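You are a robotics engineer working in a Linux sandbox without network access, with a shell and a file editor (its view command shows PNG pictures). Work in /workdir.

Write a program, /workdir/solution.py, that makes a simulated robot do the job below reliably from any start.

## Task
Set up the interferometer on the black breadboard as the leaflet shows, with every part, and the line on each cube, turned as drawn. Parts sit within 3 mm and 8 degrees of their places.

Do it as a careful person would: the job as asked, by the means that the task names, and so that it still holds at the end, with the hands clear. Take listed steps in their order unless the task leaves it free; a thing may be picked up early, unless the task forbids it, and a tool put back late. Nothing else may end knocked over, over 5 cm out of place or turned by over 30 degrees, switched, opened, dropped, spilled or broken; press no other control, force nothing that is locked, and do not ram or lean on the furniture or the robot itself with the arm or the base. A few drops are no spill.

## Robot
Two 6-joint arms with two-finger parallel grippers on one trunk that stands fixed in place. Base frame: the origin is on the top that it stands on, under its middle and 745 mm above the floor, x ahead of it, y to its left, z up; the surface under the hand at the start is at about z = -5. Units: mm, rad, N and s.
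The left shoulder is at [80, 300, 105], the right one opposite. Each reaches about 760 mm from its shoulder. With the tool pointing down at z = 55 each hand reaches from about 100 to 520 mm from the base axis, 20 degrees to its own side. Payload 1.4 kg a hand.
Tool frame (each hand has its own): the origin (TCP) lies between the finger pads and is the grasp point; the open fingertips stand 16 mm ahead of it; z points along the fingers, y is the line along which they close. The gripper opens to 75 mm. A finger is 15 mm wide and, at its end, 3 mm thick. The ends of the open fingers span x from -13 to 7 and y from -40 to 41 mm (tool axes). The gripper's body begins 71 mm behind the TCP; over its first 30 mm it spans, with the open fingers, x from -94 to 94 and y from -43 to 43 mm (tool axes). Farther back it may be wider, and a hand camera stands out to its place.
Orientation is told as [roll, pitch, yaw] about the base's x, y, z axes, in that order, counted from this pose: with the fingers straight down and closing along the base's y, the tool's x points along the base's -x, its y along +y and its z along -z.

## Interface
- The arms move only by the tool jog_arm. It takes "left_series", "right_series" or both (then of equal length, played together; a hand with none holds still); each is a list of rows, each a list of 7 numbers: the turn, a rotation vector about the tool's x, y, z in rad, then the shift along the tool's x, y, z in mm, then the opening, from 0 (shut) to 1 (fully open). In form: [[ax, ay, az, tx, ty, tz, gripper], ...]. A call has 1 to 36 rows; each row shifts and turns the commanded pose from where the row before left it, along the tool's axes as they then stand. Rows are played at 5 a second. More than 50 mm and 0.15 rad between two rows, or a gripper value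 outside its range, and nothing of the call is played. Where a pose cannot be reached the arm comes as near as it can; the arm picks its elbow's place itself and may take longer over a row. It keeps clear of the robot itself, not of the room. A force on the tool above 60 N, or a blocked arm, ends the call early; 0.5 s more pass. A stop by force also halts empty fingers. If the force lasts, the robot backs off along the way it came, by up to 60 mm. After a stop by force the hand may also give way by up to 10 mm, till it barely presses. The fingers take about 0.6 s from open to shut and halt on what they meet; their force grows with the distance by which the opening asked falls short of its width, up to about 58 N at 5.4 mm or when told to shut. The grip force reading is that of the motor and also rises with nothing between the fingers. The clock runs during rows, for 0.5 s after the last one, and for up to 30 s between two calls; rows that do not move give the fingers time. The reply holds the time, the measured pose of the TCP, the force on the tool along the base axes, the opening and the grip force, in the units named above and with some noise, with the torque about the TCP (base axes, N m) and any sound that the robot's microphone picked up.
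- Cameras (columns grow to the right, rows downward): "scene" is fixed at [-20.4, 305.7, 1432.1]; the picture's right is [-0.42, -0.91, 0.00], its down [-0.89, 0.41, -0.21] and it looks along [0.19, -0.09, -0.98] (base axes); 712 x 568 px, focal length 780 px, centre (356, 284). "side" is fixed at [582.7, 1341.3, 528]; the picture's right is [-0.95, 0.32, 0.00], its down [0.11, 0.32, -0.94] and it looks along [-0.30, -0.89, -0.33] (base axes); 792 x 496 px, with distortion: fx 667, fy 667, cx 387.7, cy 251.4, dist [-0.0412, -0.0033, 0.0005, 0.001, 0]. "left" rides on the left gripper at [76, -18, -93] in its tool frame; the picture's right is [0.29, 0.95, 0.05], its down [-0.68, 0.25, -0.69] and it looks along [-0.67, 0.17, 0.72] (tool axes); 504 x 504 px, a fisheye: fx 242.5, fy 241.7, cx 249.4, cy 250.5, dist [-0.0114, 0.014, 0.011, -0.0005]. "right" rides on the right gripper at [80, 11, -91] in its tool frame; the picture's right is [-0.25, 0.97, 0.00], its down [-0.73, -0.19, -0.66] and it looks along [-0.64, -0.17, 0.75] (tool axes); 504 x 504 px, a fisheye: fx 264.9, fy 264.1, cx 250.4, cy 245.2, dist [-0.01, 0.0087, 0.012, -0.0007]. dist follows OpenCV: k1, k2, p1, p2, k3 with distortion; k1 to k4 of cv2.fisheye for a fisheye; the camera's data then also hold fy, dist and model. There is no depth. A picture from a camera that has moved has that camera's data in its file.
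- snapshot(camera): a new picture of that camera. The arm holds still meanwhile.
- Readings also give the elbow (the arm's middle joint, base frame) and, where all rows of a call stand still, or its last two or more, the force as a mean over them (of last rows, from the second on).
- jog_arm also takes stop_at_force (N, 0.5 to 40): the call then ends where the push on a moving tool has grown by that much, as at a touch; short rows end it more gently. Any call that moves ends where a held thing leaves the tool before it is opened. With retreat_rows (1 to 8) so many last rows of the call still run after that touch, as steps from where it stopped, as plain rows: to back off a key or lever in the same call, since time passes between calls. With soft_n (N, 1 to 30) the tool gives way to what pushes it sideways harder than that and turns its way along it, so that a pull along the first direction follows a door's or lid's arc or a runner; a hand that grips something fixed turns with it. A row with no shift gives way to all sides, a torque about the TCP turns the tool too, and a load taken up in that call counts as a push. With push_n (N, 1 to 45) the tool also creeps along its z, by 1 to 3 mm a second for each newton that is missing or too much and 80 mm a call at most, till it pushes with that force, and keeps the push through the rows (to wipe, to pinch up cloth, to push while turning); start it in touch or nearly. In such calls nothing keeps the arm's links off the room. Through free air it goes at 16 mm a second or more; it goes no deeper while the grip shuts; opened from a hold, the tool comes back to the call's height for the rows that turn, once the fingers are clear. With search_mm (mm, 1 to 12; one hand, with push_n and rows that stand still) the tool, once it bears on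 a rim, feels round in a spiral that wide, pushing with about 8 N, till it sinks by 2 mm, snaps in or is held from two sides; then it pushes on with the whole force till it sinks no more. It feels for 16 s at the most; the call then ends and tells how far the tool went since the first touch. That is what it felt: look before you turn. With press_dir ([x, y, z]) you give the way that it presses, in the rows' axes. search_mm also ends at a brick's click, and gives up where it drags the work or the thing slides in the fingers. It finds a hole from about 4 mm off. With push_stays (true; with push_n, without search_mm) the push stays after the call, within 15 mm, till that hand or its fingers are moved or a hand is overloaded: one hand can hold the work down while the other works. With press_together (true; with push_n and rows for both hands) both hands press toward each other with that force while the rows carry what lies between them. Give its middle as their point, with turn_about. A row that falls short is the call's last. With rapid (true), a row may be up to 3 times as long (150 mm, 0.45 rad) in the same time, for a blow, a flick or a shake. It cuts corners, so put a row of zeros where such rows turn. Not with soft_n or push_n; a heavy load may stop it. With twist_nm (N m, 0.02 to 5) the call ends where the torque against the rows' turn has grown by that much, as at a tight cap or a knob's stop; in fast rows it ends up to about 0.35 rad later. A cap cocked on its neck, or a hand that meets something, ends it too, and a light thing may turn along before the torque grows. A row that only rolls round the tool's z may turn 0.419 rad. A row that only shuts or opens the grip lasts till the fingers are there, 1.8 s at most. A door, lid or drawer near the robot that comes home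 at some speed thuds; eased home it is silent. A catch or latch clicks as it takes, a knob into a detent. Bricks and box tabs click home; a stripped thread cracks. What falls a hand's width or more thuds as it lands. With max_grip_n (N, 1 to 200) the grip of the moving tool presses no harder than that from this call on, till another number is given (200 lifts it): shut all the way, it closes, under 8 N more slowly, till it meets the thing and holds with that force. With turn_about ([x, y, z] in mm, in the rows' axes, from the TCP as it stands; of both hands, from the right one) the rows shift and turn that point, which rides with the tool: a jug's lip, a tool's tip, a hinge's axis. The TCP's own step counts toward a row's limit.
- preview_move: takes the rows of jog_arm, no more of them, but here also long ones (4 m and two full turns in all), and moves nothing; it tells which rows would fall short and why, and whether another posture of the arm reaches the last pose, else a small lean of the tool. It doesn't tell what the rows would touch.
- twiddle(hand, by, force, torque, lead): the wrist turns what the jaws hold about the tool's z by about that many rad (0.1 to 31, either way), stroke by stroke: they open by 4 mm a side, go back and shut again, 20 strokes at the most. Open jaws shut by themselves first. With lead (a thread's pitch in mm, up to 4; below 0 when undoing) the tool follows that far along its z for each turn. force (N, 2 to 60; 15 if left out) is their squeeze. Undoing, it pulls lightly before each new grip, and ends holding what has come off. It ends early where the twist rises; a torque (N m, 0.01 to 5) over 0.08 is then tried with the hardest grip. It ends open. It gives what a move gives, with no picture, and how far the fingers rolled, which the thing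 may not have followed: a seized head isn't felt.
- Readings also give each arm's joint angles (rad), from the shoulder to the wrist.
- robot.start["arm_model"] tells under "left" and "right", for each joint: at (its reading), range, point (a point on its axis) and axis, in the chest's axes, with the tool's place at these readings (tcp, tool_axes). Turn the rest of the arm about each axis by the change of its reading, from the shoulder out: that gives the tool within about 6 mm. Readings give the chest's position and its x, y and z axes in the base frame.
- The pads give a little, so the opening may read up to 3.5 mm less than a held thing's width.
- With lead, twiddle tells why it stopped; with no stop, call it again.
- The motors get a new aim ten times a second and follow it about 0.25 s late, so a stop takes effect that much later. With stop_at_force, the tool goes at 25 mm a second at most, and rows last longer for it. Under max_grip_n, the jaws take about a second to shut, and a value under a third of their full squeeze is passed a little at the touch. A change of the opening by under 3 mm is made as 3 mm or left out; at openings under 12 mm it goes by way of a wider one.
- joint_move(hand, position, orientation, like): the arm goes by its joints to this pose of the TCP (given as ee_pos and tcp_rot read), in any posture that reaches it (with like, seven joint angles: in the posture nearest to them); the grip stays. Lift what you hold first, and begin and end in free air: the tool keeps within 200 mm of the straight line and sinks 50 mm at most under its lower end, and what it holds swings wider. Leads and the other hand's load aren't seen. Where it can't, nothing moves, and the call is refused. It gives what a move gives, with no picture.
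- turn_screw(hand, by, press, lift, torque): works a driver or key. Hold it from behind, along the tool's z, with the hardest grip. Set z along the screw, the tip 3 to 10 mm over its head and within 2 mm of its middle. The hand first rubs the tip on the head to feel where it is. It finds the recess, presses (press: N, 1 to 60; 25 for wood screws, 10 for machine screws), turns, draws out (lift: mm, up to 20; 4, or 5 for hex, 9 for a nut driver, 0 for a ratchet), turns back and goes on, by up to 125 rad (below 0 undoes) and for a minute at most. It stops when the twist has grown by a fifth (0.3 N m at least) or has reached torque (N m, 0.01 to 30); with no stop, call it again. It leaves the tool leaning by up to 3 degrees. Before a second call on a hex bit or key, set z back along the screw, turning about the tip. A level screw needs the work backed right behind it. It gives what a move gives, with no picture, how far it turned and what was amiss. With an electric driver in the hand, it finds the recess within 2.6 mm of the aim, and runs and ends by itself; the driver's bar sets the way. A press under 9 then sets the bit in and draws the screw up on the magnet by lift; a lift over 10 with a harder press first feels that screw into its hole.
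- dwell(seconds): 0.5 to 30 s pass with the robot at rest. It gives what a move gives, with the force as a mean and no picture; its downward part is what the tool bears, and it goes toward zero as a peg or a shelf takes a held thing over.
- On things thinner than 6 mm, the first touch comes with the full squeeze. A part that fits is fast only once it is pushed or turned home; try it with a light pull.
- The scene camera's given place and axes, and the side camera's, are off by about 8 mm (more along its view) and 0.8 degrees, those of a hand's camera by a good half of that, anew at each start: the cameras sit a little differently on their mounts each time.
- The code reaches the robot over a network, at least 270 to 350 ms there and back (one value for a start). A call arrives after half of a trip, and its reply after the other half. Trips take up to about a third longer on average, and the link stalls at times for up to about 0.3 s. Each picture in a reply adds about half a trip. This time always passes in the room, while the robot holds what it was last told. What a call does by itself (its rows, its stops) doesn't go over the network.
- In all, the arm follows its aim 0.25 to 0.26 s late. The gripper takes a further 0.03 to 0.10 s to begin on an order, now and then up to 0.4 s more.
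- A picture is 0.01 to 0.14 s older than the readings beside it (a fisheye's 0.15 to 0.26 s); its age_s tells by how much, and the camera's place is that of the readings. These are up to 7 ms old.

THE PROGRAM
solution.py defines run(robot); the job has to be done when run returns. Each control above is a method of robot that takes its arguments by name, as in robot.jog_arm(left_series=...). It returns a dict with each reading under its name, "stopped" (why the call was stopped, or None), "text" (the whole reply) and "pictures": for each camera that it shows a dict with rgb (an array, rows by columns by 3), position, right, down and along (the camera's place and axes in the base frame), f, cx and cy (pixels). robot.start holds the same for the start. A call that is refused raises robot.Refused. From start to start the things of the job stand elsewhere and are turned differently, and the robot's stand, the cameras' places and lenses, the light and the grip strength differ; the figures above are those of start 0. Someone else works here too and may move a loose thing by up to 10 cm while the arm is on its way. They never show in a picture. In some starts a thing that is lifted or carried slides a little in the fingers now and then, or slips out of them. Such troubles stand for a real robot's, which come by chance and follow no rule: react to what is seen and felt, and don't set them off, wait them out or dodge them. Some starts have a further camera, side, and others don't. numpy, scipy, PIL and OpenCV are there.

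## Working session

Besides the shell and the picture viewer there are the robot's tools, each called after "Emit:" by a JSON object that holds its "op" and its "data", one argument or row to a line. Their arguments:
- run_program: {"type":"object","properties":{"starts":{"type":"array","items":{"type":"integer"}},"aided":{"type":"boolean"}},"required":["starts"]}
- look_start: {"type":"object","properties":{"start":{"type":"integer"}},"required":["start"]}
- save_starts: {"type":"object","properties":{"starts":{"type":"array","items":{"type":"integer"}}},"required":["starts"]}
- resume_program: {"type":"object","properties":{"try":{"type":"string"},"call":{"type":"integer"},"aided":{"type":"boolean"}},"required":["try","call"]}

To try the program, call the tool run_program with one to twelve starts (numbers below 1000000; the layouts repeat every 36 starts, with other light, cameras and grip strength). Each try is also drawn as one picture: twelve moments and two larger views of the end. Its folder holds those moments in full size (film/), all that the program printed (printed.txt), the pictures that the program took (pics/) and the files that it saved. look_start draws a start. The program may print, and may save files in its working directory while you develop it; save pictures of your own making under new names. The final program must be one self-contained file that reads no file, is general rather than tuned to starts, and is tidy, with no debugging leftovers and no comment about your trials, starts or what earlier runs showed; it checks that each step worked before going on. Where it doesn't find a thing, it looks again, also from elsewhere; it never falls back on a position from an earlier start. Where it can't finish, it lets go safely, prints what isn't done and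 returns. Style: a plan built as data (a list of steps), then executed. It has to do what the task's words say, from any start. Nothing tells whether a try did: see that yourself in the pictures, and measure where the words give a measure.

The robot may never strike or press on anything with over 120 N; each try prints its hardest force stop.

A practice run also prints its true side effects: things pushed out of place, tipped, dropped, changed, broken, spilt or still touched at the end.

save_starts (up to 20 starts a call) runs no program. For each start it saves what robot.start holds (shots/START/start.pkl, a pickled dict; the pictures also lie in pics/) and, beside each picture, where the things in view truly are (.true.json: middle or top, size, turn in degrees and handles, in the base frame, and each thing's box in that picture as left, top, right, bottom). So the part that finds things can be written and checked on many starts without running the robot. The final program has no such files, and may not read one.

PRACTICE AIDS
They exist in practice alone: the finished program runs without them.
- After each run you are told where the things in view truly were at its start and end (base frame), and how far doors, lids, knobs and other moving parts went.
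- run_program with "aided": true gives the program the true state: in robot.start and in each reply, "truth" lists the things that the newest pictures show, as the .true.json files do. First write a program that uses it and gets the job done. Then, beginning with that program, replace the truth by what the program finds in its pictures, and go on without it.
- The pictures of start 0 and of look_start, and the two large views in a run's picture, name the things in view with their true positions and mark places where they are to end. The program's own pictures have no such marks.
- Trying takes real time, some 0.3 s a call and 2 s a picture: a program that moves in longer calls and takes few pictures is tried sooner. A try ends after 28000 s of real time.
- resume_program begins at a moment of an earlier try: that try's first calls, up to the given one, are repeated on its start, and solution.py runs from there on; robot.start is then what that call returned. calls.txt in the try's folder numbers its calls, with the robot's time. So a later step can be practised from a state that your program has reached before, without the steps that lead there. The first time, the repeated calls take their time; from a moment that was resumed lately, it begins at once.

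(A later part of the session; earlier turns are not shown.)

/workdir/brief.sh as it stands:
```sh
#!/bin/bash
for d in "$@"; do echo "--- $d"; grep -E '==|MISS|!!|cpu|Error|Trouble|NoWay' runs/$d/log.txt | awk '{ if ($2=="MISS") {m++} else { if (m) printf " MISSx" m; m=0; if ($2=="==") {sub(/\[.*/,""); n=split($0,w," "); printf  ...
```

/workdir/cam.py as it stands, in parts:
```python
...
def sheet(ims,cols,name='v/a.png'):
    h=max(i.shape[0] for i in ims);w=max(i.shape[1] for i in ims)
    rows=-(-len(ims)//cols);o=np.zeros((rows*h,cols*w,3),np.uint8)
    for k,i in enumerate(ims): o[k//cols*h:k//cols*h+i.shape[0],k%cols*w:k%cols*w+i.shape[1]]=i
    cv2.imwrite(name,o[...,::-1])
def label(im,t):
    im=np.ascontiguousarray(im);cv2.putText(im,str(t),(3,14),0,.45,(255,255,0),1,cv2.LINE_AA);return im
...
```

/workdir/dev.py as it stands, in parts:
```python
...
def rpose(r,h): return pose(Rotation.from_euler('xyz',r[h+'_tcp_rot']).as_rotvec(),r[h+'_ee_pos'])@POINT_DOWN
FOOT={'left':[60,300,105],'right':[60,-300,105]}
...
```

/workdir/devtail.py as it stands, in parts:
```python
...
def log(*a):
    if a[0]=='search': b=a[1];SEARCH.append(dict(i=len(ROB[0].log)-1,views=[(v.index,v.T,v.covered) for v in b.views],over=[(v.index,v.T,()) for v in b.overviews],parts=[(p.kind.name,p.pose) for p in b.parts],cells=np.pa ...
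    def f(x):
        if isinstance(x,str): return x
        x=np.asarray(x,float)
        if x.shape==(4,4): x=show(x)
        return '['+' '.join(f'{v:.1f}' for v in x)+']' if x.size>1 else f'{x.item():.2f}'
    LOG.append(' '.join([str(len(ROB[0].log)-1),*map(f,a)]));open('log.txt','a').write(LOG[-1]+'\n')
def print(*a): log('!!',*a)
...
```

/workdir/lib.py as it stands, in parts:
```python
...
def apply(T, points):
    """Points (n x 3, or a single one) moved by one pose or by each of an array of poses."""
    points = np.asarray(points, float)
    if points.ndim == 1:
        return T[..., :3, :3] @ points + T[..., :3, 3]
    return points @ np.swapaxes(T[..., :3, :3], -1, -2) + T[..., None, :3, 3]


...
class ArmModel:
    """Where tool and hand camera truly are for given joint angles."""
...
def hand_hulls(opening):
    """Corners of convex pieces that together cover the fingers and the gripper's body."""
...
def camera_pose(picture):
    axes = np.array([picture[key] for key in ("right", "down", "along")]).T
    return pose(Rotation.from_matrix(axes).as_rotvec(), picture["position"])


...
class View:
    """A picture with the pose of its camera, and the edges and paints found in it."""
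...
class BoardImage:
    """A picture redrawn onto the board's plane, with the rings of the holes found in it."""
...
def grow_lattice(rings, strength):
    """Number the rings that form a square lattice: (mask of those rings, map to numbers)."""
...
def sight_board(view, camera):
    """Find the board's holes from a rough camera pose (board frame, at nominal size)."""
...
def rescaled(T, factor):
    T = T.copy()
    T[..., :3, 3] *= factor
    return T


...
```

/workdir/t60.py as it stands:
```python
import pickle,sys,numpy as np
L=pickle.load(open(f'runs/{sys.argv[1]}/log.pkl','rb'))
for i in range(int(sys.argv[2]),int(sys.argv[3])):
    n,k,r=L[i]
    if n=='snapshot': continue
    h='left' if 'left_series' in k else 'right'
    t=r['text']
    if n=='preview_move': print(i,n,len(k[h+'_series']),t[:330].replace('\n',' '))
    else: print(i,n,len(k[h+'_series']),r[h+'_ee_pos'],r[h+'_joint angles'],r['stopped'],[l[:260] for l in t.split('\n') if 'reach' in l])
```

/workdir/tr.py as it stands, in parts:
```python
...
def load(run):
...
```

Emit:
{"op": "run_program", "data": {
  "starts": [46,49,52,53]
}}

```text
start 46: the program ran to its end; ended at 1138 s after 563 calls; force stops 0; side effects: none; picture: runs/025_start46/film.png
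truly, at the start (base frame, mm): diode laser middle [413.0, -12.0, 36.0], turned -12.0 degrees; expander lens middle [566.0, 363.0, 38.0], turned 48.0 degrees; cube platform middle [421.0, 428.0, 25.0], turned 60.0 degrees; cube platform middle [11.0, -92.0, 25.0], turned -101.0 degrees; steering mirror middle [163.0, 91.0, 38.0], turned 178.0 degrees; steering mirror middle [523.0, -222.0, 38.0], turned -20.0 degrees; phase plate holder middle [126.0, 190.0, 24.0], turned -63.0 degrees; fringe screen middle [352.0, 326.0, 45.0], turned 107.0 degrees; beam trap middle [459.0, 114.0, 36.0], turned -35.0 degrees; beam splitter cube middle [202.0, -213.0, 5.0], turned 86.0 degrees; beam splitter cube middle [301.0, -363.0, 5.0], turned 68.0 degrees; phase plate middle [307.0, -257.0, 21.0], turned 99.0 degrees; post stand middle [352.0, 326.0, 6.0], turned -93.0 degrees; objective cell middle [391.0, -366.0, 1.0], turned -132.0 degrees; phase plate stand middle [307.0, -257.0, 0.0], turned -81.0 degrees; post stand middle [307.0, -161.0, 6.0], turned 73.0 degrees
truly, at the end (base frame, mm): diode laser middle [229.0, 261.0, 54.0], turned -98.0 degrees; expander lens middle [224.0, 196.0, 56.0], turned -5.0 degrees; cube platform middle [219.0, 131.0, 43.0], turned 85.0 degrees; cube platform middle [301.0, -8.0, 43.0], turned -93.0 degrees; steering mirror middle [206.0, -3.0, 56.0], turned 130.0 degrees; steering mirror middle [313.0, 125.0, 56.0], turned -49.0 degrees; phase plate holder middle [306.0, 57.0, 41.0], turned 175.0 degrees; fringe screen middle [295.0, -74.0, 59.0], turned 176.0 degrees; beam trap middle [365.0, -13.0, 54.0], turned -96.0 degrees; beam splitter cube middle [301.0, -8.0, 83.0], turned -93.0 degrees; beam splitter cube middle [219.0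, 131.0, 83.0], turned -94.0 degrees; phase plate middle [306.0, 58.0, 86.0], turned -5.0 degrees; cage rod middle [158.0, -453.0, 59.0], turned -122.0 degrees; cage rod middle [196.0, -476.0, 59.0], turned -122.0 degrees; cage rod middle [233.0, -499.0, 59.0], turned -122.0 degrees; cage base middle [179.0, -644.0, 4.0], turned -43.0 degrees
563 !! All parts are seated as drawn. 563 cpu 181.30 MB 754.84

start 49: the program ran to its end; ended at 4858 s after 3554 calls; force stops 0; side effects: wj posts b was pushed out of place; picture: runs/025_start49/film.png
truly, at the start (base frame, mm): diode laser middle [450.0, -168.0, 33.0], turned -81.0 degrees; expander lens middle [122.0, -49.0, 34.0], turned 170.0 degrees; cube platform middle [390.0, 279.0, 23.0], turned 99.0 degrees; cube platform middle [405.0, 487.0, 23.0], turned 29.0 degrees; steering mirror middle [429.0, 153.0, 34.0], turned 88.0 degrees; steering mirror middle [171.0, -140.0, 34.0], turned 120.0 degrees; phase plate holder middle [140.0, 460.0, 22.0], turned -175.0 degrees; fringe screen middle [351.0, 420.0, 41.0], turned -79.0 degrees; beam trap middle [411.0, 342.0, 33.0], turned -109.0 degrees; beam splitter cube middle [288.0, -128.0, 5.0], turned -127.0 degrees; beam splitter cube middle [350.0, -253.0, 5.0], turned 42.0 degrees; phase plate middle [372.0, -187.0, 19.0], turned 84.0 degrees; cage rod middle [379.0, -371.0, 59.0], turned -76.0 degrees; objective cell middle [406.0, -298.0, 3.0], turned -38.0 degrees; cage rod middle [338.0, -381.0, 59.0], turned -76.0 degrees; cage rod middle [297.0, -393.0, 59.0], turned -76.0 degrees
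truly, at the end (base frame, mm): diode laser middle [223.0, 339.0, 48.0], turned -91.0 degrees; expander lens middle [122.0, -49.0, 34.0], turned 170.0 degrees; cube platform middle [375.0, 273.0, 15.0], turned 92.0 degrees; cube platform middle [300.0, 107.0, 38.0], turned -2.0 degrees; steering mirror middle [217.0, 106.0, 50.0], turned 135.0 degrees; steering mirror middle [171.0, -140.0, 34.0], turned 120.0 degrees; phase plate holder middle [300.0, 165.0, 37.0], turned -179.0 degrees; fringe screen middle [298.0, 49.0, 52.0], turned 180.0 degrees; beam trap middle [357.0, 106.0, 48.0], turned -91.0 degrees; beam splitter cube middle [288.0, -147.0, 5.0], turned -123.0 degrees; beam splitter cube middle [350.0, -253.0, 5.0], turned 42.0 degrees; phase plate middle [301.0, 165.0, 77.0], turned 180.0 degrees
3554 !! Not done: the platform at (-25, -75), the lens at (-87.5, -75), the mirror at (-25, 12.5), the cube at (100, 12.5), the cube at (-25, -75). 3554 cpu 1390.95 MB 1080.26

start 52: the program ran to its end; ended at 1416 s after 715 calls; force stops 0; side effects: none; picture: runs/025_start52/film.png
truly, at the start (base frame, mm): diode laser middle [424.0, -38.0, 42.0], turned -43.0 degrees; expander lens middle [423.0, -264.0, 43.0], turned 28.0 degrees; cube platform middle [135.0, 108.0, 31.0], turned 76.0 degrees; cube platform middle [405.0, -128.0, 31.0], turned -58.0 degrees; steering mirror middle [-9.0, -388.0, 43.0], turned 103.0 degrees; steering mirror middle [428.0, -320.0, 43.0], turned -139.0 degrees; phase plate holder middle [180.0, 48.0, 30.0], turned -66.0 degrees; fringe screen middle [365.0, 169.0, 50.0], turned -43.0 degrees; beam trap middle [258.0, 250.0, 41.0], turned -12.0 degrees; beam splitter cube middle [114.0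, -144.0, 12.0], turned 149.0 degrees; beam splitter cube middle [459.0, -156.0, 12.0], turned 160.0 degrees; phase plate middle [202.0, -418.0, 27.0], turned 125.0 degrees; post stand middle [365.0, 169.0, 14.0], turned -96.0 degrees; post stand middle [259.0, -308.0, 24.0], turned 73.0 degrees; phase plate stand middle [202.0, -418.0, 8.0], turned -55.0 degrees; leaflet middle [614.0, -98.0, 126.0], turned -100.0 degrees
truly, at the end (base frame, mm): diode laser middle [221.0, 81.0, 58.0], turned -96.0 degrees; expander lens middle [214.0, 20.0, 60.0], turned -8.0 degrees; cube platform middle [207.0, -41.0, 47.0], turned 82.0 degrees; cube platform middle [278.0, -173.0, 47.0], turned -97.0 degrees; steering mirror middle [-9.0, -388.0, 43.0], turned 103.0 degrees; steering mirror middle [295.0, -49.0, 60.0], turned -51.0 degrees; phase plate holder middle [285.0, -112.0, 46.0], turned 174.0 degrees; fringe screen middle [270.0, -234.0, 63.0], turned 173.0 degrees; beam trap middle [338.0, -180.0, 58.0], turned -98.0 degrees; beam splitter cube middle [278.0, -173.0, 85.0], turned 83.0 degrees; beam splitter cube middle [207.0, -40.0, 85.0], turned 82.0 degrees; phase plate middle [286.0, -113.0, 88.0], turned 174.0 degrees; cage rod middle [170.0, -666.0, 63.0], turned -98.0 degrees; cage rod middle [211.0, -672.0, 63.0], turned -98.0 degrees; lamp puck middle [197.0, -585.0, 16.0], turned -79.0 degrees; cage rod middle [253.0, -679.0, 63.0], turned -98.0 degrees
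715 !! Not done: the mirror at (100, -75). 715 cpu 193.04 MB 702.76

start 53: the program ran to its end; ended at 1217 s after 562 calls; force stops 0; side effects: none; picture: runs/025_start53/film.png
truly, at the start (base frame, mm): diode laser middle [469.0, 468.0, 36.0], turned 126.0 degrees; expander lens middle [444.0, 110.0, 38.0], turned 113.0 degrees; cube platform middle [337.0, 476.0, 26.0], turned -49.0 degrees; cube platform middle [474.0, -134.0, 26.0], turned 77.0 degrees; steering mirror middle [162.0, -163.0, 38.0], turned 154.0 degrees; steering mirror middle [204.0, 171.0, 38.0], turned -58.0 degrees; phase plate holder middle [268.0, -104.0, 25.0], turned -13.0 degrees; fringe screen middle [382.0, 338.0, 45.0], turned 140.0 degrees; beam trap middle [124.0, 409.0, 36.0], turned 142.0 degrees; beam splitter cube middle [341.0, -216.0, 7.0], turned 75.0 degrees; beam splitter cube middle [465.0, -74.0, 7.0], turned 110.0 degrees; phase plate middle [315.0, -286.0, 22.0], turned 80.0 degrees; post stand middle [382.0, 338.0, 8.0], turned -120.0 degrees; objective cell middle [403.0, -351.0, 4.0], turned -93.0 degrees; phase plate stand middle [315.0, -286.0, 2.0], turned -100.0 degrees; post stand middle [321.0, -158.0, 8.0], turned -92.0 degrees
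truly, at the end (base frame, mm): diode laser middle [248.0, 242.0, 53.0], turned -91.0 degrees; expander lens middle [246.0, 181.0, 54.0], turned 178.0 degrees; cube platform middle [244.0, 119.0, 42.0], turned 177.0 degrees; cube platform middle [326.0, -7.0, 42.0], turned 178.0 degrees; steering mirror middle [332.0, 118.0, 54.0], turned -47.0 degrees; steering mirror middle [238.0, -6.0, 54.0], turned 134.0 degrees; phase plate holder middle [329.0, 55.0, 41.0], turned -1.0 degrees; fringe screen middle [324.0, -68.0, 57.0], turned 178.0 degrees; beam trap middle [387.0, -9.0, 53.0], turned -91.0 degrees; beam splitter cube middle [244.0, 120.0, 80.0], turned 87.0 degrees; beam splitter cube middle [327.0, -8.0, 80.0], turned 88.0 degrees; phase plate middle [329.0, 55.0, 83.0], turned -1.0 degrees; lamp puck middle [193.0, -424.0, 9.0], turned -40.0 degrees; rod stand middle [257.0, -517.0, 9.0], turned -86.0 degrees; cage base middle [265.0, -666.0, 7.0], turned -106.0 degrees; cage plate middle [218.0, -795.0, 1.0], turned -88.0 degrees
562 !! All parts are seated as drawn. 562 cpu 155.41 MB 762.03
```

```bash
cd /workdir; ./brief.sh 025_start46 025_start53 025_start52; ./brief.sh 025_start49 | cut -c1-140 | head -24
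```

```text
--- 025_start46
 | 160 laser l 1.82/-18 MISSx1 | 187 mirror l 0.62/-18 | 208 platform l 3.58/-24 | 232 platform r 5.72/-36 | 259 plate-h l 8.17/-12 | 283 trap l 1.83/-30 | 303 screen l 1.03/-24 | 328 lens l 2.06/-30 MISSx7 | 417 mirror r 2.42/-30 MISSx1 | 453 plate r 5.05/-24 | 475 cube r 7.48/0 | 498 cube r 12.84/-24
563 !! All parts are seated as drawn.
563 cpu 181.30 MB 754.84
--- 025_start53
 | 156 mirror l 1.01/-18 | 180 plate-h l 3.51/-54 MISSx5 | 241 platform l 2.01/-36 | 263 platform r 5.48/-30 | 286 trap l 3.62/-18 | 309 screen l 1.24/-30 | 330 lens l 1.25/-18 MISSx2 | 372 laser l 3.45/0 MISSx2 | 411 mirror l 2.30/-24 | 435 plate r 4.41/-30 | 461 cube l 9.69/-30 | 486 cube r 14.47/-30 | 507 cube l 5.50/0
562 !! All parts are seated as drawn.
562 cpu 155.41 MB 762.03
--- 025_start52
 | 155 plate-h r 2.59/-24 | 182 platform l 3.57/-18 MISSx2 | 219 platform l 5.15/-36 | 244 trap l 7.19/0
254 !! Setback: the left arm was stopped: stopped in row 7 (left hand): the held thing left the tool; the commanded pose is now the measured one.
 | 289 trap l 16.24/48 MISSx3 | 334 trap r 1.78/-24 MISSx1 | 368 screen l 4.47/-24 | 391 screen r 0.48/-24 | 414 lens r 1.94/-24 | 440 laser l 2.20/-24 | 465 mirror r 2.20/-24
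      2 488 !! Setback: no hand can get at the part.
511 !! Setback: no hand can get at the part.
 | 531 cube r 6.61/-6 | 541 cube r 8.21/12 | 548 cube r 9.12/-6 | 556 cube r 9.14/0 | 578 plate r 5.17/-24 MISSx1 | 610 cube r 11.23/-18 | 628 cube r 6.08/0
637 !! Setback: the right arm was stopped: stopped in row 7 (right hand): the held thing left the tool; the commanded pose is now the measured one.
 | 663 cube r 6.08/0 MISSx1
715 !! Not done: the mirror at (100, -75).
715 cpu 193.04 MB 702.76
--- 025_start49
 | 173 platform l 5.38/-24
175 !! Setback: the left arm was stopped: stopped in row 2 (left hand): the arm was blocked (forearm on the other arm); the commanded pose i
 | 362 platform l 5.36/-24
372 !! Setback: the left arm was stopped: stopped in row 10 (left hand): the held thing left the tool; the commanded pose is now the measure
 | 488 platform l 5.48/-24 | 510 plate-h l 3.25/-18 | 530 trap l 5.13/-6 MISSx2 | 568 screen l 1.85/-24 MISSx4 | 617 lens l 1.99/-6 | 624 le
643 !! Setback: no hand can get at the part.
 | 643 laser l 11.41/-48
659 !! While carrying the laser: the left arm has no clear way.
 | 674 laser l 2.17/-6 | 697 mirror l 2.00/-12 MISSx16 | 844 mirror l 1.14/-12 | 867 mirror l 5.20/-24 | 874 mirror l 6.33/18 | 882 mirror l
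890 !! Setback: no hand can get at the part.
890 !! Setback: a part hasn't been found.
 | 1004 lens l 2.63/-6 | 1008 lens l 2.93/0 | 1008 lens l 8.28/-12 | 1008 lens l 10.33/-30
1008 !! Setback: no hand can get at the part.
 | 1141 mirror l 5.21/-30 | 1142 mirror l 6.47/18 | 1143 mirror l 13.24/36
1145 !! Setback: no hand can get at the part.
 | 1289 platform l 39.85/-114
1299 !! Setback: the fingers didn't close on the platform.
 | 1434 screen l 22.40/-18 | 1459 platform l 47.67/-84
1468 !! Setback: the fingers didn't close on the platform.
 | 1618 platform l 42.55/-90
1627 !! Setback: something is in the way of the hand at the platform.
 | 1685 platform l 58.51/-102
1695 !! Setback: the fingers didn't close on the platform.
```

View /workdir/runs/025_start49/film.png

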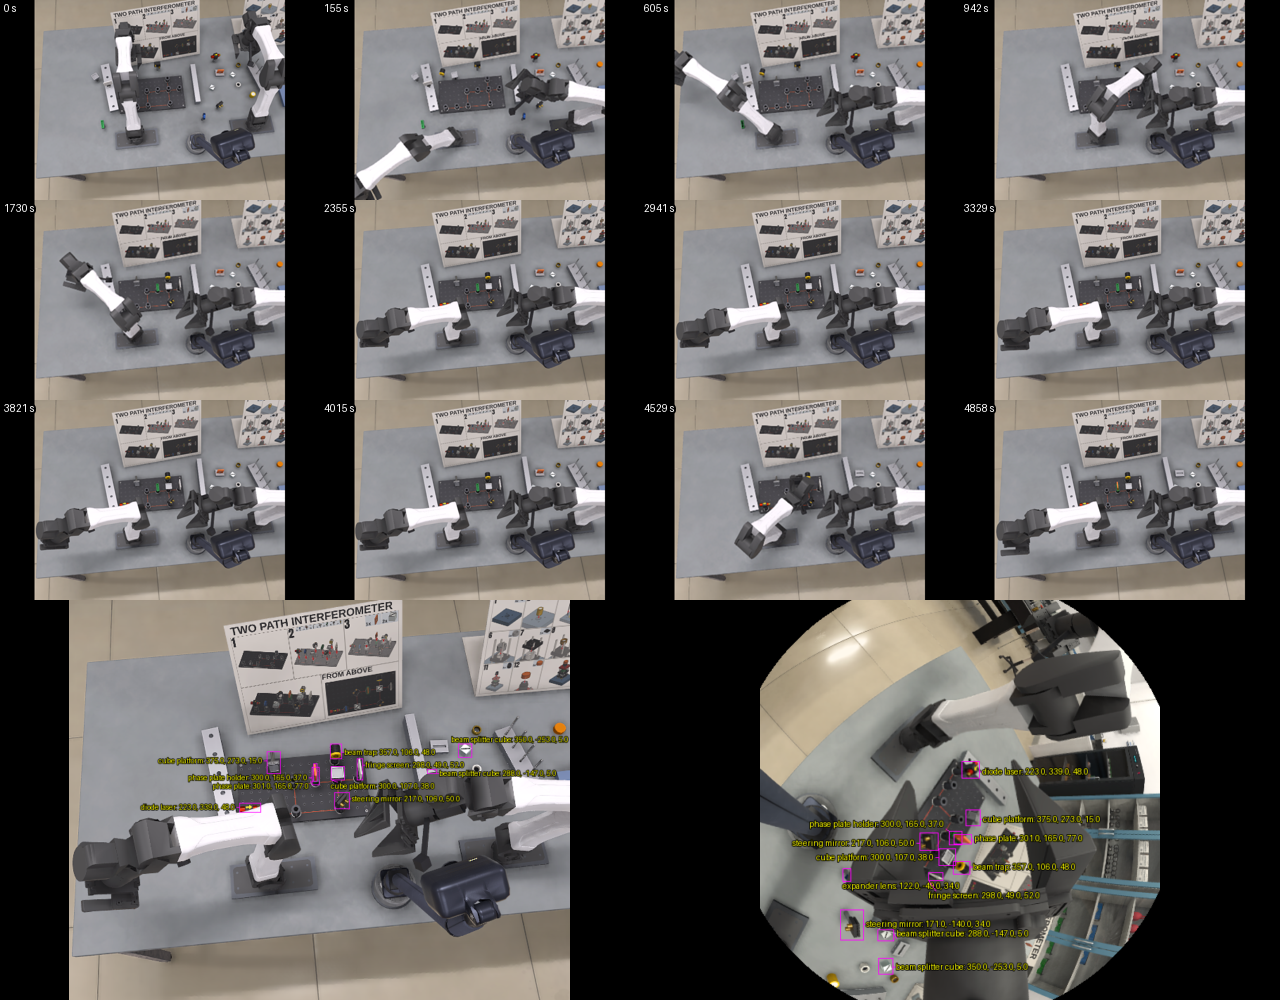

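```bash
cd /workdir && python3 t60.py 025_start49 120 176 | cut -c1-260 | awk '!/every row is in reach/' | tail -32
```

```text
140 preview_move 13 left hand would fall short: row 6, 7, 8, 9, 10, 11, 12 (row 6: the arm would meet the other arm; short by 17.0 mm and 0.087 rad; no clear posture reaches the last pose from here)
141 preview_move 14 left hand would fall short: row 10, 11, 12, 13, 14 (row 10: the arm would meet the other arm; short by 4.0 mm and 0.0 rad; no clear posture reaches the last pose from here)
142 preview_move 15 left hand would fall short: row 4, 5, 6, 7, 8, 9, 14, 15 (row 4: the arm would meet the other arm; short by 4.0 mm and 0.0 rad; no clear posture reaches the last pose from here)
143 preview_move 21 left hand would fall short: row 12, 13, 14, 15, 16, 17, 19, 20, 21 (row 12: the arm would meet the other arm; short by 20.0 mm and 0.035 rad; no clear posture reaches the last pose from here)
144 preview_move 23 left hand would fall short: row 13, 14, 15, 16, 17, 18, 19, 20 (row 13: the arm would meet the other arm; short by 7.0 mm and 0.017 rad; no clear posture reaches the last pose from here)
145 preview_move 24 left hand would fall short: row 14, 15, 16, 17, 18, 19, 20, 21, 22, 23, 24 (row 14: the arm would meet the other arm; short by 20.0 mm and 0.035 rad; no clear posture reaches the last pose from here)
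146 preview_move 15 left hand would fall short: row 8, 9, 10, 11, 12, 13, 14, 15 (row 8: the arm would meet the other arm; short by 32.0 mm and 0.122 rad; no clear posture reaches the last pose from here)
147 preview_move 17 left hand would fall short: row 12, 13, 14, 15, 16, 17 (row 12: the arm would meet the other arm; short by 19.0 mm and 0.105 rad; no clear posture reaches the last pose from here)
148 preview_move 18 left hand would fall short: row 4, 5, 6, 7, 8, 9, 10, 11, 12, 13, 14, 15, 16, 17 (row 4: the arm would meet the other arm; short by 7.0 mm and 0.017 rad; no clear posture reaches the last pose from here)
149 preview_move 19 left hand would fall short: row 14, 15, 16, 17, 18, 19 (row 14: the arm would meet the other arm; short by 17.0 mm and 0.122 rad; no clear posture reaches the last pose from here)
150 preview_move 21 left hand would fall short: row 5, 6, 7, 8, 9, 10, 11, 12, 13, 14, 15, 16, 17 (row 5: the arm would meet the other arm; short by 37.0 mm and 0.07 rad; no clear posture reaches the last pose from here)
151 preview_move 24 left hand would fall short: row 13, 14, 15, 16, 18, 19, 20 (row 13: the arm would meet the other arm; short by 12.0 mm and 0.035 rad; no clear posture reaches the last pose from here)
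152 preview_move 28 left hand would fall short: row 16, 17, 18, 19, 22, 23, 24 (row 16: the arm would meet the other arm; short by 40.0 mm and 0.087 rad; no clear posture reaches the last pose from here)
153 preview_move 27 left hand would fall short: row 16, 17, 18, 20, 21, 22, 23 (row 16: the arm would meet the other arm; short by 33.0 mm and 0.087 rad; no clear posture reaches the last pose from here)
154 preview_move 9 left hand would fall short: row 5, 6, 7, 8, 9 (row 5: the arm would meet the other arm; short by 20.0 mm and 0.052 rad; no clear posture reaches the last pose from here)
155 preview_move 13 left hand would fall short: row 10, 11, 12, 13 (row 10: the arm would meet the other arm; short by 40.0 mm and 0.087 rad; no clear posture reaches the last pose from here)
156 preview_move 14 left hand would fall short: row 4, 5, 6, 7, 8, 9, 10, 11, 12, 13, 14 (row 4: the arm would meet the other arm; short by 5.0 mm and 0.0 rad; no clear posture reaches the last pose from here)
157 preview_move 17 left hand would fall short: row 13, 14, 15, 16, 17 (row 13: the arm would meet the other arm; short by 7.0 mm and 0.017 rad; no clear posture reaches the last pose from here)
158 preview_move 18 left hand would fall short: row 4, 5, 6, 7, 8 (row 4: the arm would meet the other arm; short by 4.0 mm and 0.0 rad; no clear posture reaches the last pose from here)
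159 preview_move 26 left hand would fall short: row 12, 13, 14, 15, 17, 26 (row 12: the arm would meet the other arm; short by 20.0 mm and 0.035 rad; no clear posture reaches the last pose from here)
160 preview_move 24 left hand would fall short: row 14, 15, 16, 24 (row 14: the arm would meet the other arm; short by 32.0 mm and 0.087 rad; no clear posture reaches the last pose from here)
161 preview_move 23 left hand would fall short: row 14, 15, 16, 17, 18, 19, 21, 22, 23 (row 14: the arm would meet the other arm; short by 28.0 mm and 0.052 rad; no clear posture reaches the last pose from here)
162 preview_move 18 left hand would fall short: row 7, 8, 9, 10, 11, 12, 13, 14, 15, 16, 17, 18 (row 7: the arm would meet the other arm; short by 10.0 mm and 0.017 rad; another posture of the arm reaches the last pose)
164 jog_arm 20 [71.1, 59.1, 134.3] [1.246, -0.764, 0.0, 2.494, 0.586, 1.312, 0.59] stopped in row 19 (right hand): the arm was blocked (hand on the other arm); the commanded pose is now the measured one []
165 preview_move 17 left hand would fall short: row 9, 10, 11, 12, 13, 14, 15, 16, 17 (row 9: the arm would meet the other arm; short by 7.0 mm and 0.052 rad; no clear posture reaches the last pose from here)
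166 preview_move 14 left hand would fall short: row 5, 6, 7, 8, 9, 10, 11, 12, 13, 14 (row 5: the arm would meet the other arm; short by 11.0 mm and 0.087 rad; no clear posture reaches the last pose from here)
167 preview_move 15 left hand would fall short: row 7, 8, 9, 10, 11, 12, 13, 14, 15 (row 7: the arm would meet the other arm; short by 6.0 mm and 0.052 rad; no clear posture reaches the last pose from here)
168 preview_move 20 left hand would fall short: row 6, 7, 8, 9, 10, 15, 16 (row 6: the arm would meet the other arm; short by 17.0 mm and 0.087 rad; no clear posture reaches the last pose from here)
169 preview_move 19 left hand would fall short: row 7, 8, 9, 10, 11, 12, 13, 15, 17, 18, 19 (row 7: the arm would meet the other arm; short by 8.0 mm and 0.052 rad; no clear posture reaches the last pose from here)
170 preview_move 23 left hand would fall short: row 10, 11, 12, 13, 14, 15, 16, 17, 18, 19, 20, 21, 22, 23 (row 10: the arm would meet the other arm; short by 9.0 mm and 0.087 rad; no clear posture reaches the last pose from here)
172 jog_arm 11 [3.3, 127.7, 206.1] [1.332, -0.632, 0.0, 2.049, 1.335, 1.182, 0.932] None []
175 jog_arm 22 [7.7, 106.4, 225.5] [1.319, -0.658, 0.0, 2.033, 1.215, 1.15, 0.88] stopped in row 2 (left hand): the arm was blocked (forearm on the other arm); the commanded pose is now the measured one []
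```

```bash
cd /workdir && python3 t60.py 025_start49 100 141 | cut -c1-150 | awk '!/every row is in reach/' | awk '/preview/{if(p++>1)next} !/preview/{p=0} {print}' | tail -12
```

```text
101 jog_arm 14 [-68.3, 458.4, 177.5] [-1.602, -0.354, 0.0, 2.098, 1.347, 2.178, -0.901] None []
104 jog_arm 15 [124.9, 725.7, 169.0] [-1.386, 0.576, 0.0, 0.892, 1.4, 1.792, 0.536] None []
107 jog_arm 13 [324.0, 781.1, 201.8] [-1.288, 0.571, 0.0, 1.124, 0.623, 0.986, 0.836] None []
110 jog_arm 15 [146.9, 379.8, 156.9] [-0.922, -0.532, 0.0, 2.073, 1.471, 1.463, 0.065] None []
113 jog_arm 12 [326.2, 692.3, 168.3] [-0.866, 0.511, 0.0, 1.068, 1.098, 2.061, 0.757] None []
116 jog_arm 13 [581.5, 429.2, 151.5] [-0.325, 0.597, 0.0, 1.066, 0.906, 1.555, 1.23] None []
119 jog_arm 26 [528.7, 174.7, 214.9] [0.471, 0.415, 0.0, 1.183, 0.852, 2.11, -0.436] None []
122 jog_arm 14 [137.2, 161.3, 160.4] [0.583, -0.422, 0.0, 2.066, 1.407, 1.225, 0.419] None []
125 jog_arm 14 [341.4, 17.3, 181.9] [0.859, 0.501, 0.0, 0.951, 1.595, 1.99, 1.382] None []
128 jog_arm 19 [485.9, -118.4, 241.9] [0.848, 0.625, 0.0, 0.869, 0.602, 1.792, -0.138] None []
130 preview_move 13 left hand would fall short: row 10, 11, 12, 13 (row 10: the arm would meet the other arm; short by 6.0 mm and 0.035 rad; no clear 
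131 preview_move 14 left hand would fall short: row 12, 13 (row 12: the arm would meet the other arm; short by 25.0 mm and 0.052 rad; no clear posture
```

```bash
cd /workdir && cat src/e_board.py
```

```text
# ---------------------------------------------------------------- breadboard

# In the board's frame: x to the right and y upward in the leaflet's plan, z = 0 on its top.
PITCH, LAST_HOLE, BOARD_HALF, BOARD_THICK = 25, (7, 3), (187.5, 100), 12
BEAM_LINES = [((-150, -75), (100, -75)), ((-25, -75), (-25, 12.5)),
              ((-25, 12.5), (162.5, 12.5)), ((100, -75), (100, 75))]
BEAM = np.vstack([np.linspace(a, b, int(norm(np.subtract(a, b)) / 3)) for a, b in BEAM_LINES])

RING_NOISE = 0.25

# A camera's pose in the board's frame at nominal size, the holes it saw, and its covariance.
BoardSighting = namedtuple("BoardSighting", "camera holes spread")


def on_plane(xy):
    return np.concatenate([xy, np.zeros(xy.shape[:-1] + (1,))], -1)


def warp(H, points):
    return cv2.perspectiveTransform(np.float64(points)[None], H)[0]


def redness(image):
    """How much redder than its surroundings each pixel is."""
    image = np.float32(image)
    red = (image[..., 0] - image[..., 1]) / (image[..., 0] + image[..., 1] + 20)
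    return cv2.GaussianBlur(red, (0, 0), 1.2) - cv2.blur(red, (25, 25))


class BoardImage:
    """A picture redrawn onto the board's plane, with the rings of the holes found in it."""

    STEP = 0.7
    CORNER = np.array([-260.0, -170.0])
    POINTS = on_plane(np.stack(np.meshgrid(np.arange(-260, 260, STEP),
                                           np.arange(-170, 170, STEP)), -1)).astype(np.float32)

    def __init__(self, view, camera):
        self.lens, self.to_camera = view.lens, inv(camera).astype(np.float32)
        self.rgb = sample(view.rgb, self.pixels(self.POINTS), cv2.INTER_CUBIC)
        r = np.hypot(*np.mgrid[-10:11, -10:11]) * self.STEP
        ring = np.float32(np.exp(-(r - 3.1) ** 2 / 1.6) - 0.6 * np.exp(-r ** 2 / 4.5))
        fit = np.pad(cv2.matchTemplate(np.float32(self.rgb[..., 1]), ring, cv2.TM_CCOEFF_NORMED), 10)
        i, j = np.nonzero((fit == cv2.dilate(fit, np.ones((15, 15)))) & (fit > 0.5) & (fit < 0.999))
        self.strength = fit[i, j]
        self.rings = self.CORNER + self.STEP * np.c_[
            j + peak_offset(fit[i, j - 1], fit[i, j], fit[i, j + 1]),
            i + peak_offset(fit[i - 1, j], fit[i, j], fit[i + 1, j])]

    def pixels(self, points):
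        return self.lens.project(points @ self.to_camera[:3, :3].T + self.to_camera[:3, 3])


def peak_offset(before, peak, after):
    return 0.5 * (before - after) / (before - 2 * peak + after - 1e-9)


def grow_lattice(rings, strength):
    """Number the rings that form a square lattice: (mask of those rings, map to numbers)."""
    z = rings[:, 0] + 1j * rings[:, 1]
    apart = z[None] - z[:, None]
    next_to = np.abs(np.abs(apart) - PITCH) < 5.5
    best = np.zeros(len(rings), bool), None
    for seed in np.argsort(-next_to.sum(1).clip(0, 4) - strength)[:6]:
        steps = apart[seed][next_to[seed]]
        if not len(steps):
            continue
        cells = apart[seed] / (np.median(np.abs(steps)) * np.exp(0.25j * np.angle(np.sum(steps ** 4))))
        cells, H = np.c_[cells.real, cells.imag], None
        for reach in (1.6, 2.5, 4, 6, 9, 20):
            ok = (norm(cells - cells.round(), axis=1) < 0.15) & (norm(cells, axis=1) < reach)
            if ok.sum() < 4:
                break
            H = cv2.findHomography(rings[ok], cells[ok].round())[0] if ok.sum() >= 12 else None
            if H is None:
                affine = np.linalg.lstsq(np.c_[rings[ok], np.ones(ok.sum())], cells[ok].round(), None)
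                H = np.vstack([affine[0].T, EZ])
            cells = warp(H, rings)
        if H is not None and ok.sum() > best[0].sum() and abs(np.linalg.det(H)) > 1e-5:
            best = ok, H
    return best


def sight_board(view, camera):
    """Find the board's holes from a rough camera pose (board frame, at nominal size)."""
    image = BoardImage(view, camera)
    ok, H = grow_lattice(image.rings, image.strength)
    if ok.sum() < 14:
        return None
    rings, red = image.rings[ok], redness(image.rgb)
    cells = warp(H, rings).round()
    offsets = grid(range(-3, 4), range(-3, 4)) + np.median(rings / PITCH - cells, 0).round()
    votes = np.array([
        np.sum(sample(red, (warp(inv(H), BEAM / PITCH - o) - image.CORNER) / image.STEP) > 0.04)
        - 3 * np.any(np.abs(cells + o) > LAST_HOLE, 1).sum() for o in offsets])
    if np.sort(votes)[-2] > votes.max() - 6:
        return None
    holes = on_plane((cells + offsets[votes.argmax()]) * PITCH)
    return sight_board_closely(view, resect(view.lens, camera, holes, image.pixels(on_plane(rings))))


def sight_board_closely(view, camera, within=2.0):
    """The same, from a camera pose that is already good to a few mm."""
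    image = BoardImage(view, camera)
    cells = (image.rings / PITCH).round()
    ok = (norm(image.rings - cells * PITCH, axis=1) < within) & np.all(np.abs(cells) <= LAST_HOLE, 1)
    if ok.sum() < 10:
        return None
    holes, pixels = on_plane(cells[ok] * PITCH), image.pixels(on_plane(image.rings[ok]))
    camera = resect(view.lens, camera, holes, pixels)
    ok = norm(view.lens.project(apply(inv(camera), holes)) - pixels, axis=1) < 0.7
    if ok.sum() < max(10, len(ok) / 2):
        return None
    moved = view.lens.project(apply(inv(camera @ nudge(np.vstack([np.zeros(6), 1e-4 * np.eye(6)]))), holes[ok]))
    J = (moved[1:] - moved[0]).reshape(6, -1) / 1e-4 / RING_NOISE
    return BoardSighting(camera, ok.sum(), inv(J @ J.T + 1e-6 * np.eye(6)))


def resect(lens, camera, points, pixels):
    def error(x):
        return (lens.project(apply(inv(camera @ nudge(x)), points)) - pixels).ravel()

    x = least_squares(error, np.zeros(6), loss="soft_l1", f_scale=0.3, x_scale=[0.01] * 3 + [2] * 3).x
    return camera @ nudge(x)


def find_board(view):
    """Rough poses of the board in an overhead view, from its red beam lines; best first."""
    step, corner, height = 2.0, np.array([-50.0, -800.0]), 8.0
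    xy = np.stack(np.meshgrid(np.arange(400), np.arange(850)), -1) * step + corner
    image = sample(view.rgb, view.project(on_plane(xy) + EZ * height))
    lines = cv2.GaussianBlur(np.clip(redness(image), -0.02, 0.06), (0, 0), 1.5)
    found = []
    for yaw, size in grid(np.arange(0, 360, 3) * DEG, (0.93, 0.98, 1.03, 1.08)):
        template = np.zeros((191, 191), np.float32)
        u, v = (apply(spin(EZ, yaw), on_plane(BEAM))[:, :2] * size / step + 95).round().astype(int).T
        template[v, u] = 1
        _, top, _, place = cv2.minMaxLoc(cv2.matchTemplate(lines, template, cv2.TM_CCORR))
        found.append((top, upright([*(corner + step * np.add(place, 95)), height], yaw), size))
    return [entry[1:] for entry in sorted(found, key=lambda entry: -entry[0])[:6]]


def rescaled(T, factor):
    T = T.copy()
    T[..., :3, 3] *= factor
    return T


def whiten(covariance):
    return inv(np.linalg.cholesky(covariance))


def calibrate(models, sightings, board, size):
    """Fit the arms' errors and the board's pose and size to (hand, angles, sighting) records."""
    hands = list(models)
    spread, count = ArmModel.SPREAD, len(ArmModel.SPREAD)
    data = {hand: [np.array(column) for column in zip(*[
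        (q, seen.camera, whiten(seen.spread + ARM_NOISE)) for h, q, seen in sightings if h == hand])]
        for hand in hands}

    def unpack(x):
        for i, hand in enumerate(hands):
            models[hand].set_errors(x[5 + i * count:5 + (i + 1) * count] * spread)
        return board @ upright(x[:3] * 30, x[3] * 3 * DEG), size + x[4] * 0.05

    def misfits(x):
        B, s = unpack(x)
        return np.vstack([
            np.einsum("nij,nj->ni", weight, nudge_of(
                inv(B @ rescaled(cameras, s)) @ models[hand].tool(q) @ models[hand].mount))
            for hand, (q, cameras, weight) in data.items()])

    start = np.concatenate([np.zeros(5)] + [models[hand].errors / spread for hand in hands])
    for loss in ("linear", "cauchy"):
        start = least_squares(lambda x: np.r_[misfits(x).ravel(), x], start, loss=loss, f_scale=3).x
    misfit = np.sqrt(np.median(np.mean(misfits(start) ** 2, 1)))
    return *unpack(start), misfit


def fuse(prior, prior_spread, seen, seen_spread):
    """Best pose from two estimates of it; the prior alone if they disagree grossly."""
    gap = nudge_of(inv(prior) @ seen)
    gain = inv(prior_spread + seen_spread)
    return prior @ nudge(prior_spread @ gain @ gap) if gap @ gain @ gap < 300 else prior
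```

```bash
cd /workdir && cat > t67.py <<'E'
# count calibration sightings per arm in recorded runs
from dev import *
import glob,sys
from multiprocessing import Pool
def f(d,keep=False):
    L=pickle.load(open(d+'/log.pkl','rb'))[:95];D=pickle.load(open(d+'/dump.pkl','rb'));B,s=D['board'],D['size'];out={h:[] for h in FOOT};V=[]
    M={h:ArmModel(FOOT[h],inv(rpose(L[0][2],h))@camera_pose(L[0][2]['pictures'][h])) for h in FOOT};seen_right=False
    for i,(n,k,r) in enumerate(L):
        if n=='snapshot' and k['camera']!='scene':
            h=k['camera'];p=r['pictures'][h]
            if len(out[h])>=14 or (h=='left' and out['right']): continue
            v=View(p,camera_pose(p),[apply(inv(M[h].mount),x) for x in hand_hulls(75)]);c=rescaled(inv(B)@v.T,1/s);S=sight_board(v,c)
            if S: out[h].append(str(S.holes))
            else: im=BoardImage(v,c);out[h].append(f'x{grow_lattice(im.rings,im.strength)[0].sum()}')
            V.append((h,v,c,S))
    if keep: return V
    return d[5:]+' '+' | '.join(f"{sum(x[0]!='x' for x in o)}/{len(o)} "+' '.join(x for x in o if x[0]=='x') for o in out.values())
if __name__=='__main__':
    print('\n'.join(Pool(2,maxtasksperchild=1).map(f,sorted(glob.glob('runs/02[1-5]_*')),1)))
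E
OMP_NUM_THREADS=1 python3 t67.py
```

```text
021_start12 13/14 x42 | 13/14 x37
021_start22 13/14 x33 | 14/14 
021_start30 12/14 x34 x29 | 12/14 x24 x25
021_start8 14/14  | 13/14 x36
022_start47 14/14  | 13/14 x39
022_start50 13/14 x34 | 0/0 
022_start51 14/14  | 14/14 
022_start63 14/14  | 0/0 
023_start36 13/14 x31 | 14/14 
023_start38 14/14  | 13/14 x37
023_start39 12/14 x37 x46 | 11/14 x35 x28 x38
023_start68 14/14  | 14/14 
024_start40 14/14  | 14/14 
024_start41 14/14  | 12/14 x18 x35
024_start42 13/14 x33 | 14/14 
024_start45 14/14  | 13/14 x37
025_start46 11/14 x30 x44 x40 | 13/14 x31
025_start49 12/14 x34 x32 | 8/14 x0 x0 x14 x40 x0 x26
025_start52 12/14 x35 x46 | 10/14 x25 x45 x18 x35
025_start53 13/14 x36 | 9/14 x0 x0 x34 x9 x0
```

```bash
cd /workdir && cat > t68.py <<'E'
from t67 import *
ims=[]
for d in sys.argv[1:]:
  for h,v,c,S in f('runs/'+d,True):
    if not S and h=='right':
        im=BoardImage(v,c);a=im.rgb.copy()
        for p in im.rings: cv2.circle(a,tuple(np.int32((p-im.CORNER)/im.STEP).tolist()),8,(0,255,0),1)
        ims.append(cam.label(cv2.resize(a,None,fx=.58,fy=.58,interpolation=cv2.INTER_AREA),str(c[:3,3].round())))
cam.sheet(ims[:9],3)
E
OMP_NUM_THREADS=1 python3 t68.py 025_start49 025_start53
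```

```text
(no output)
```

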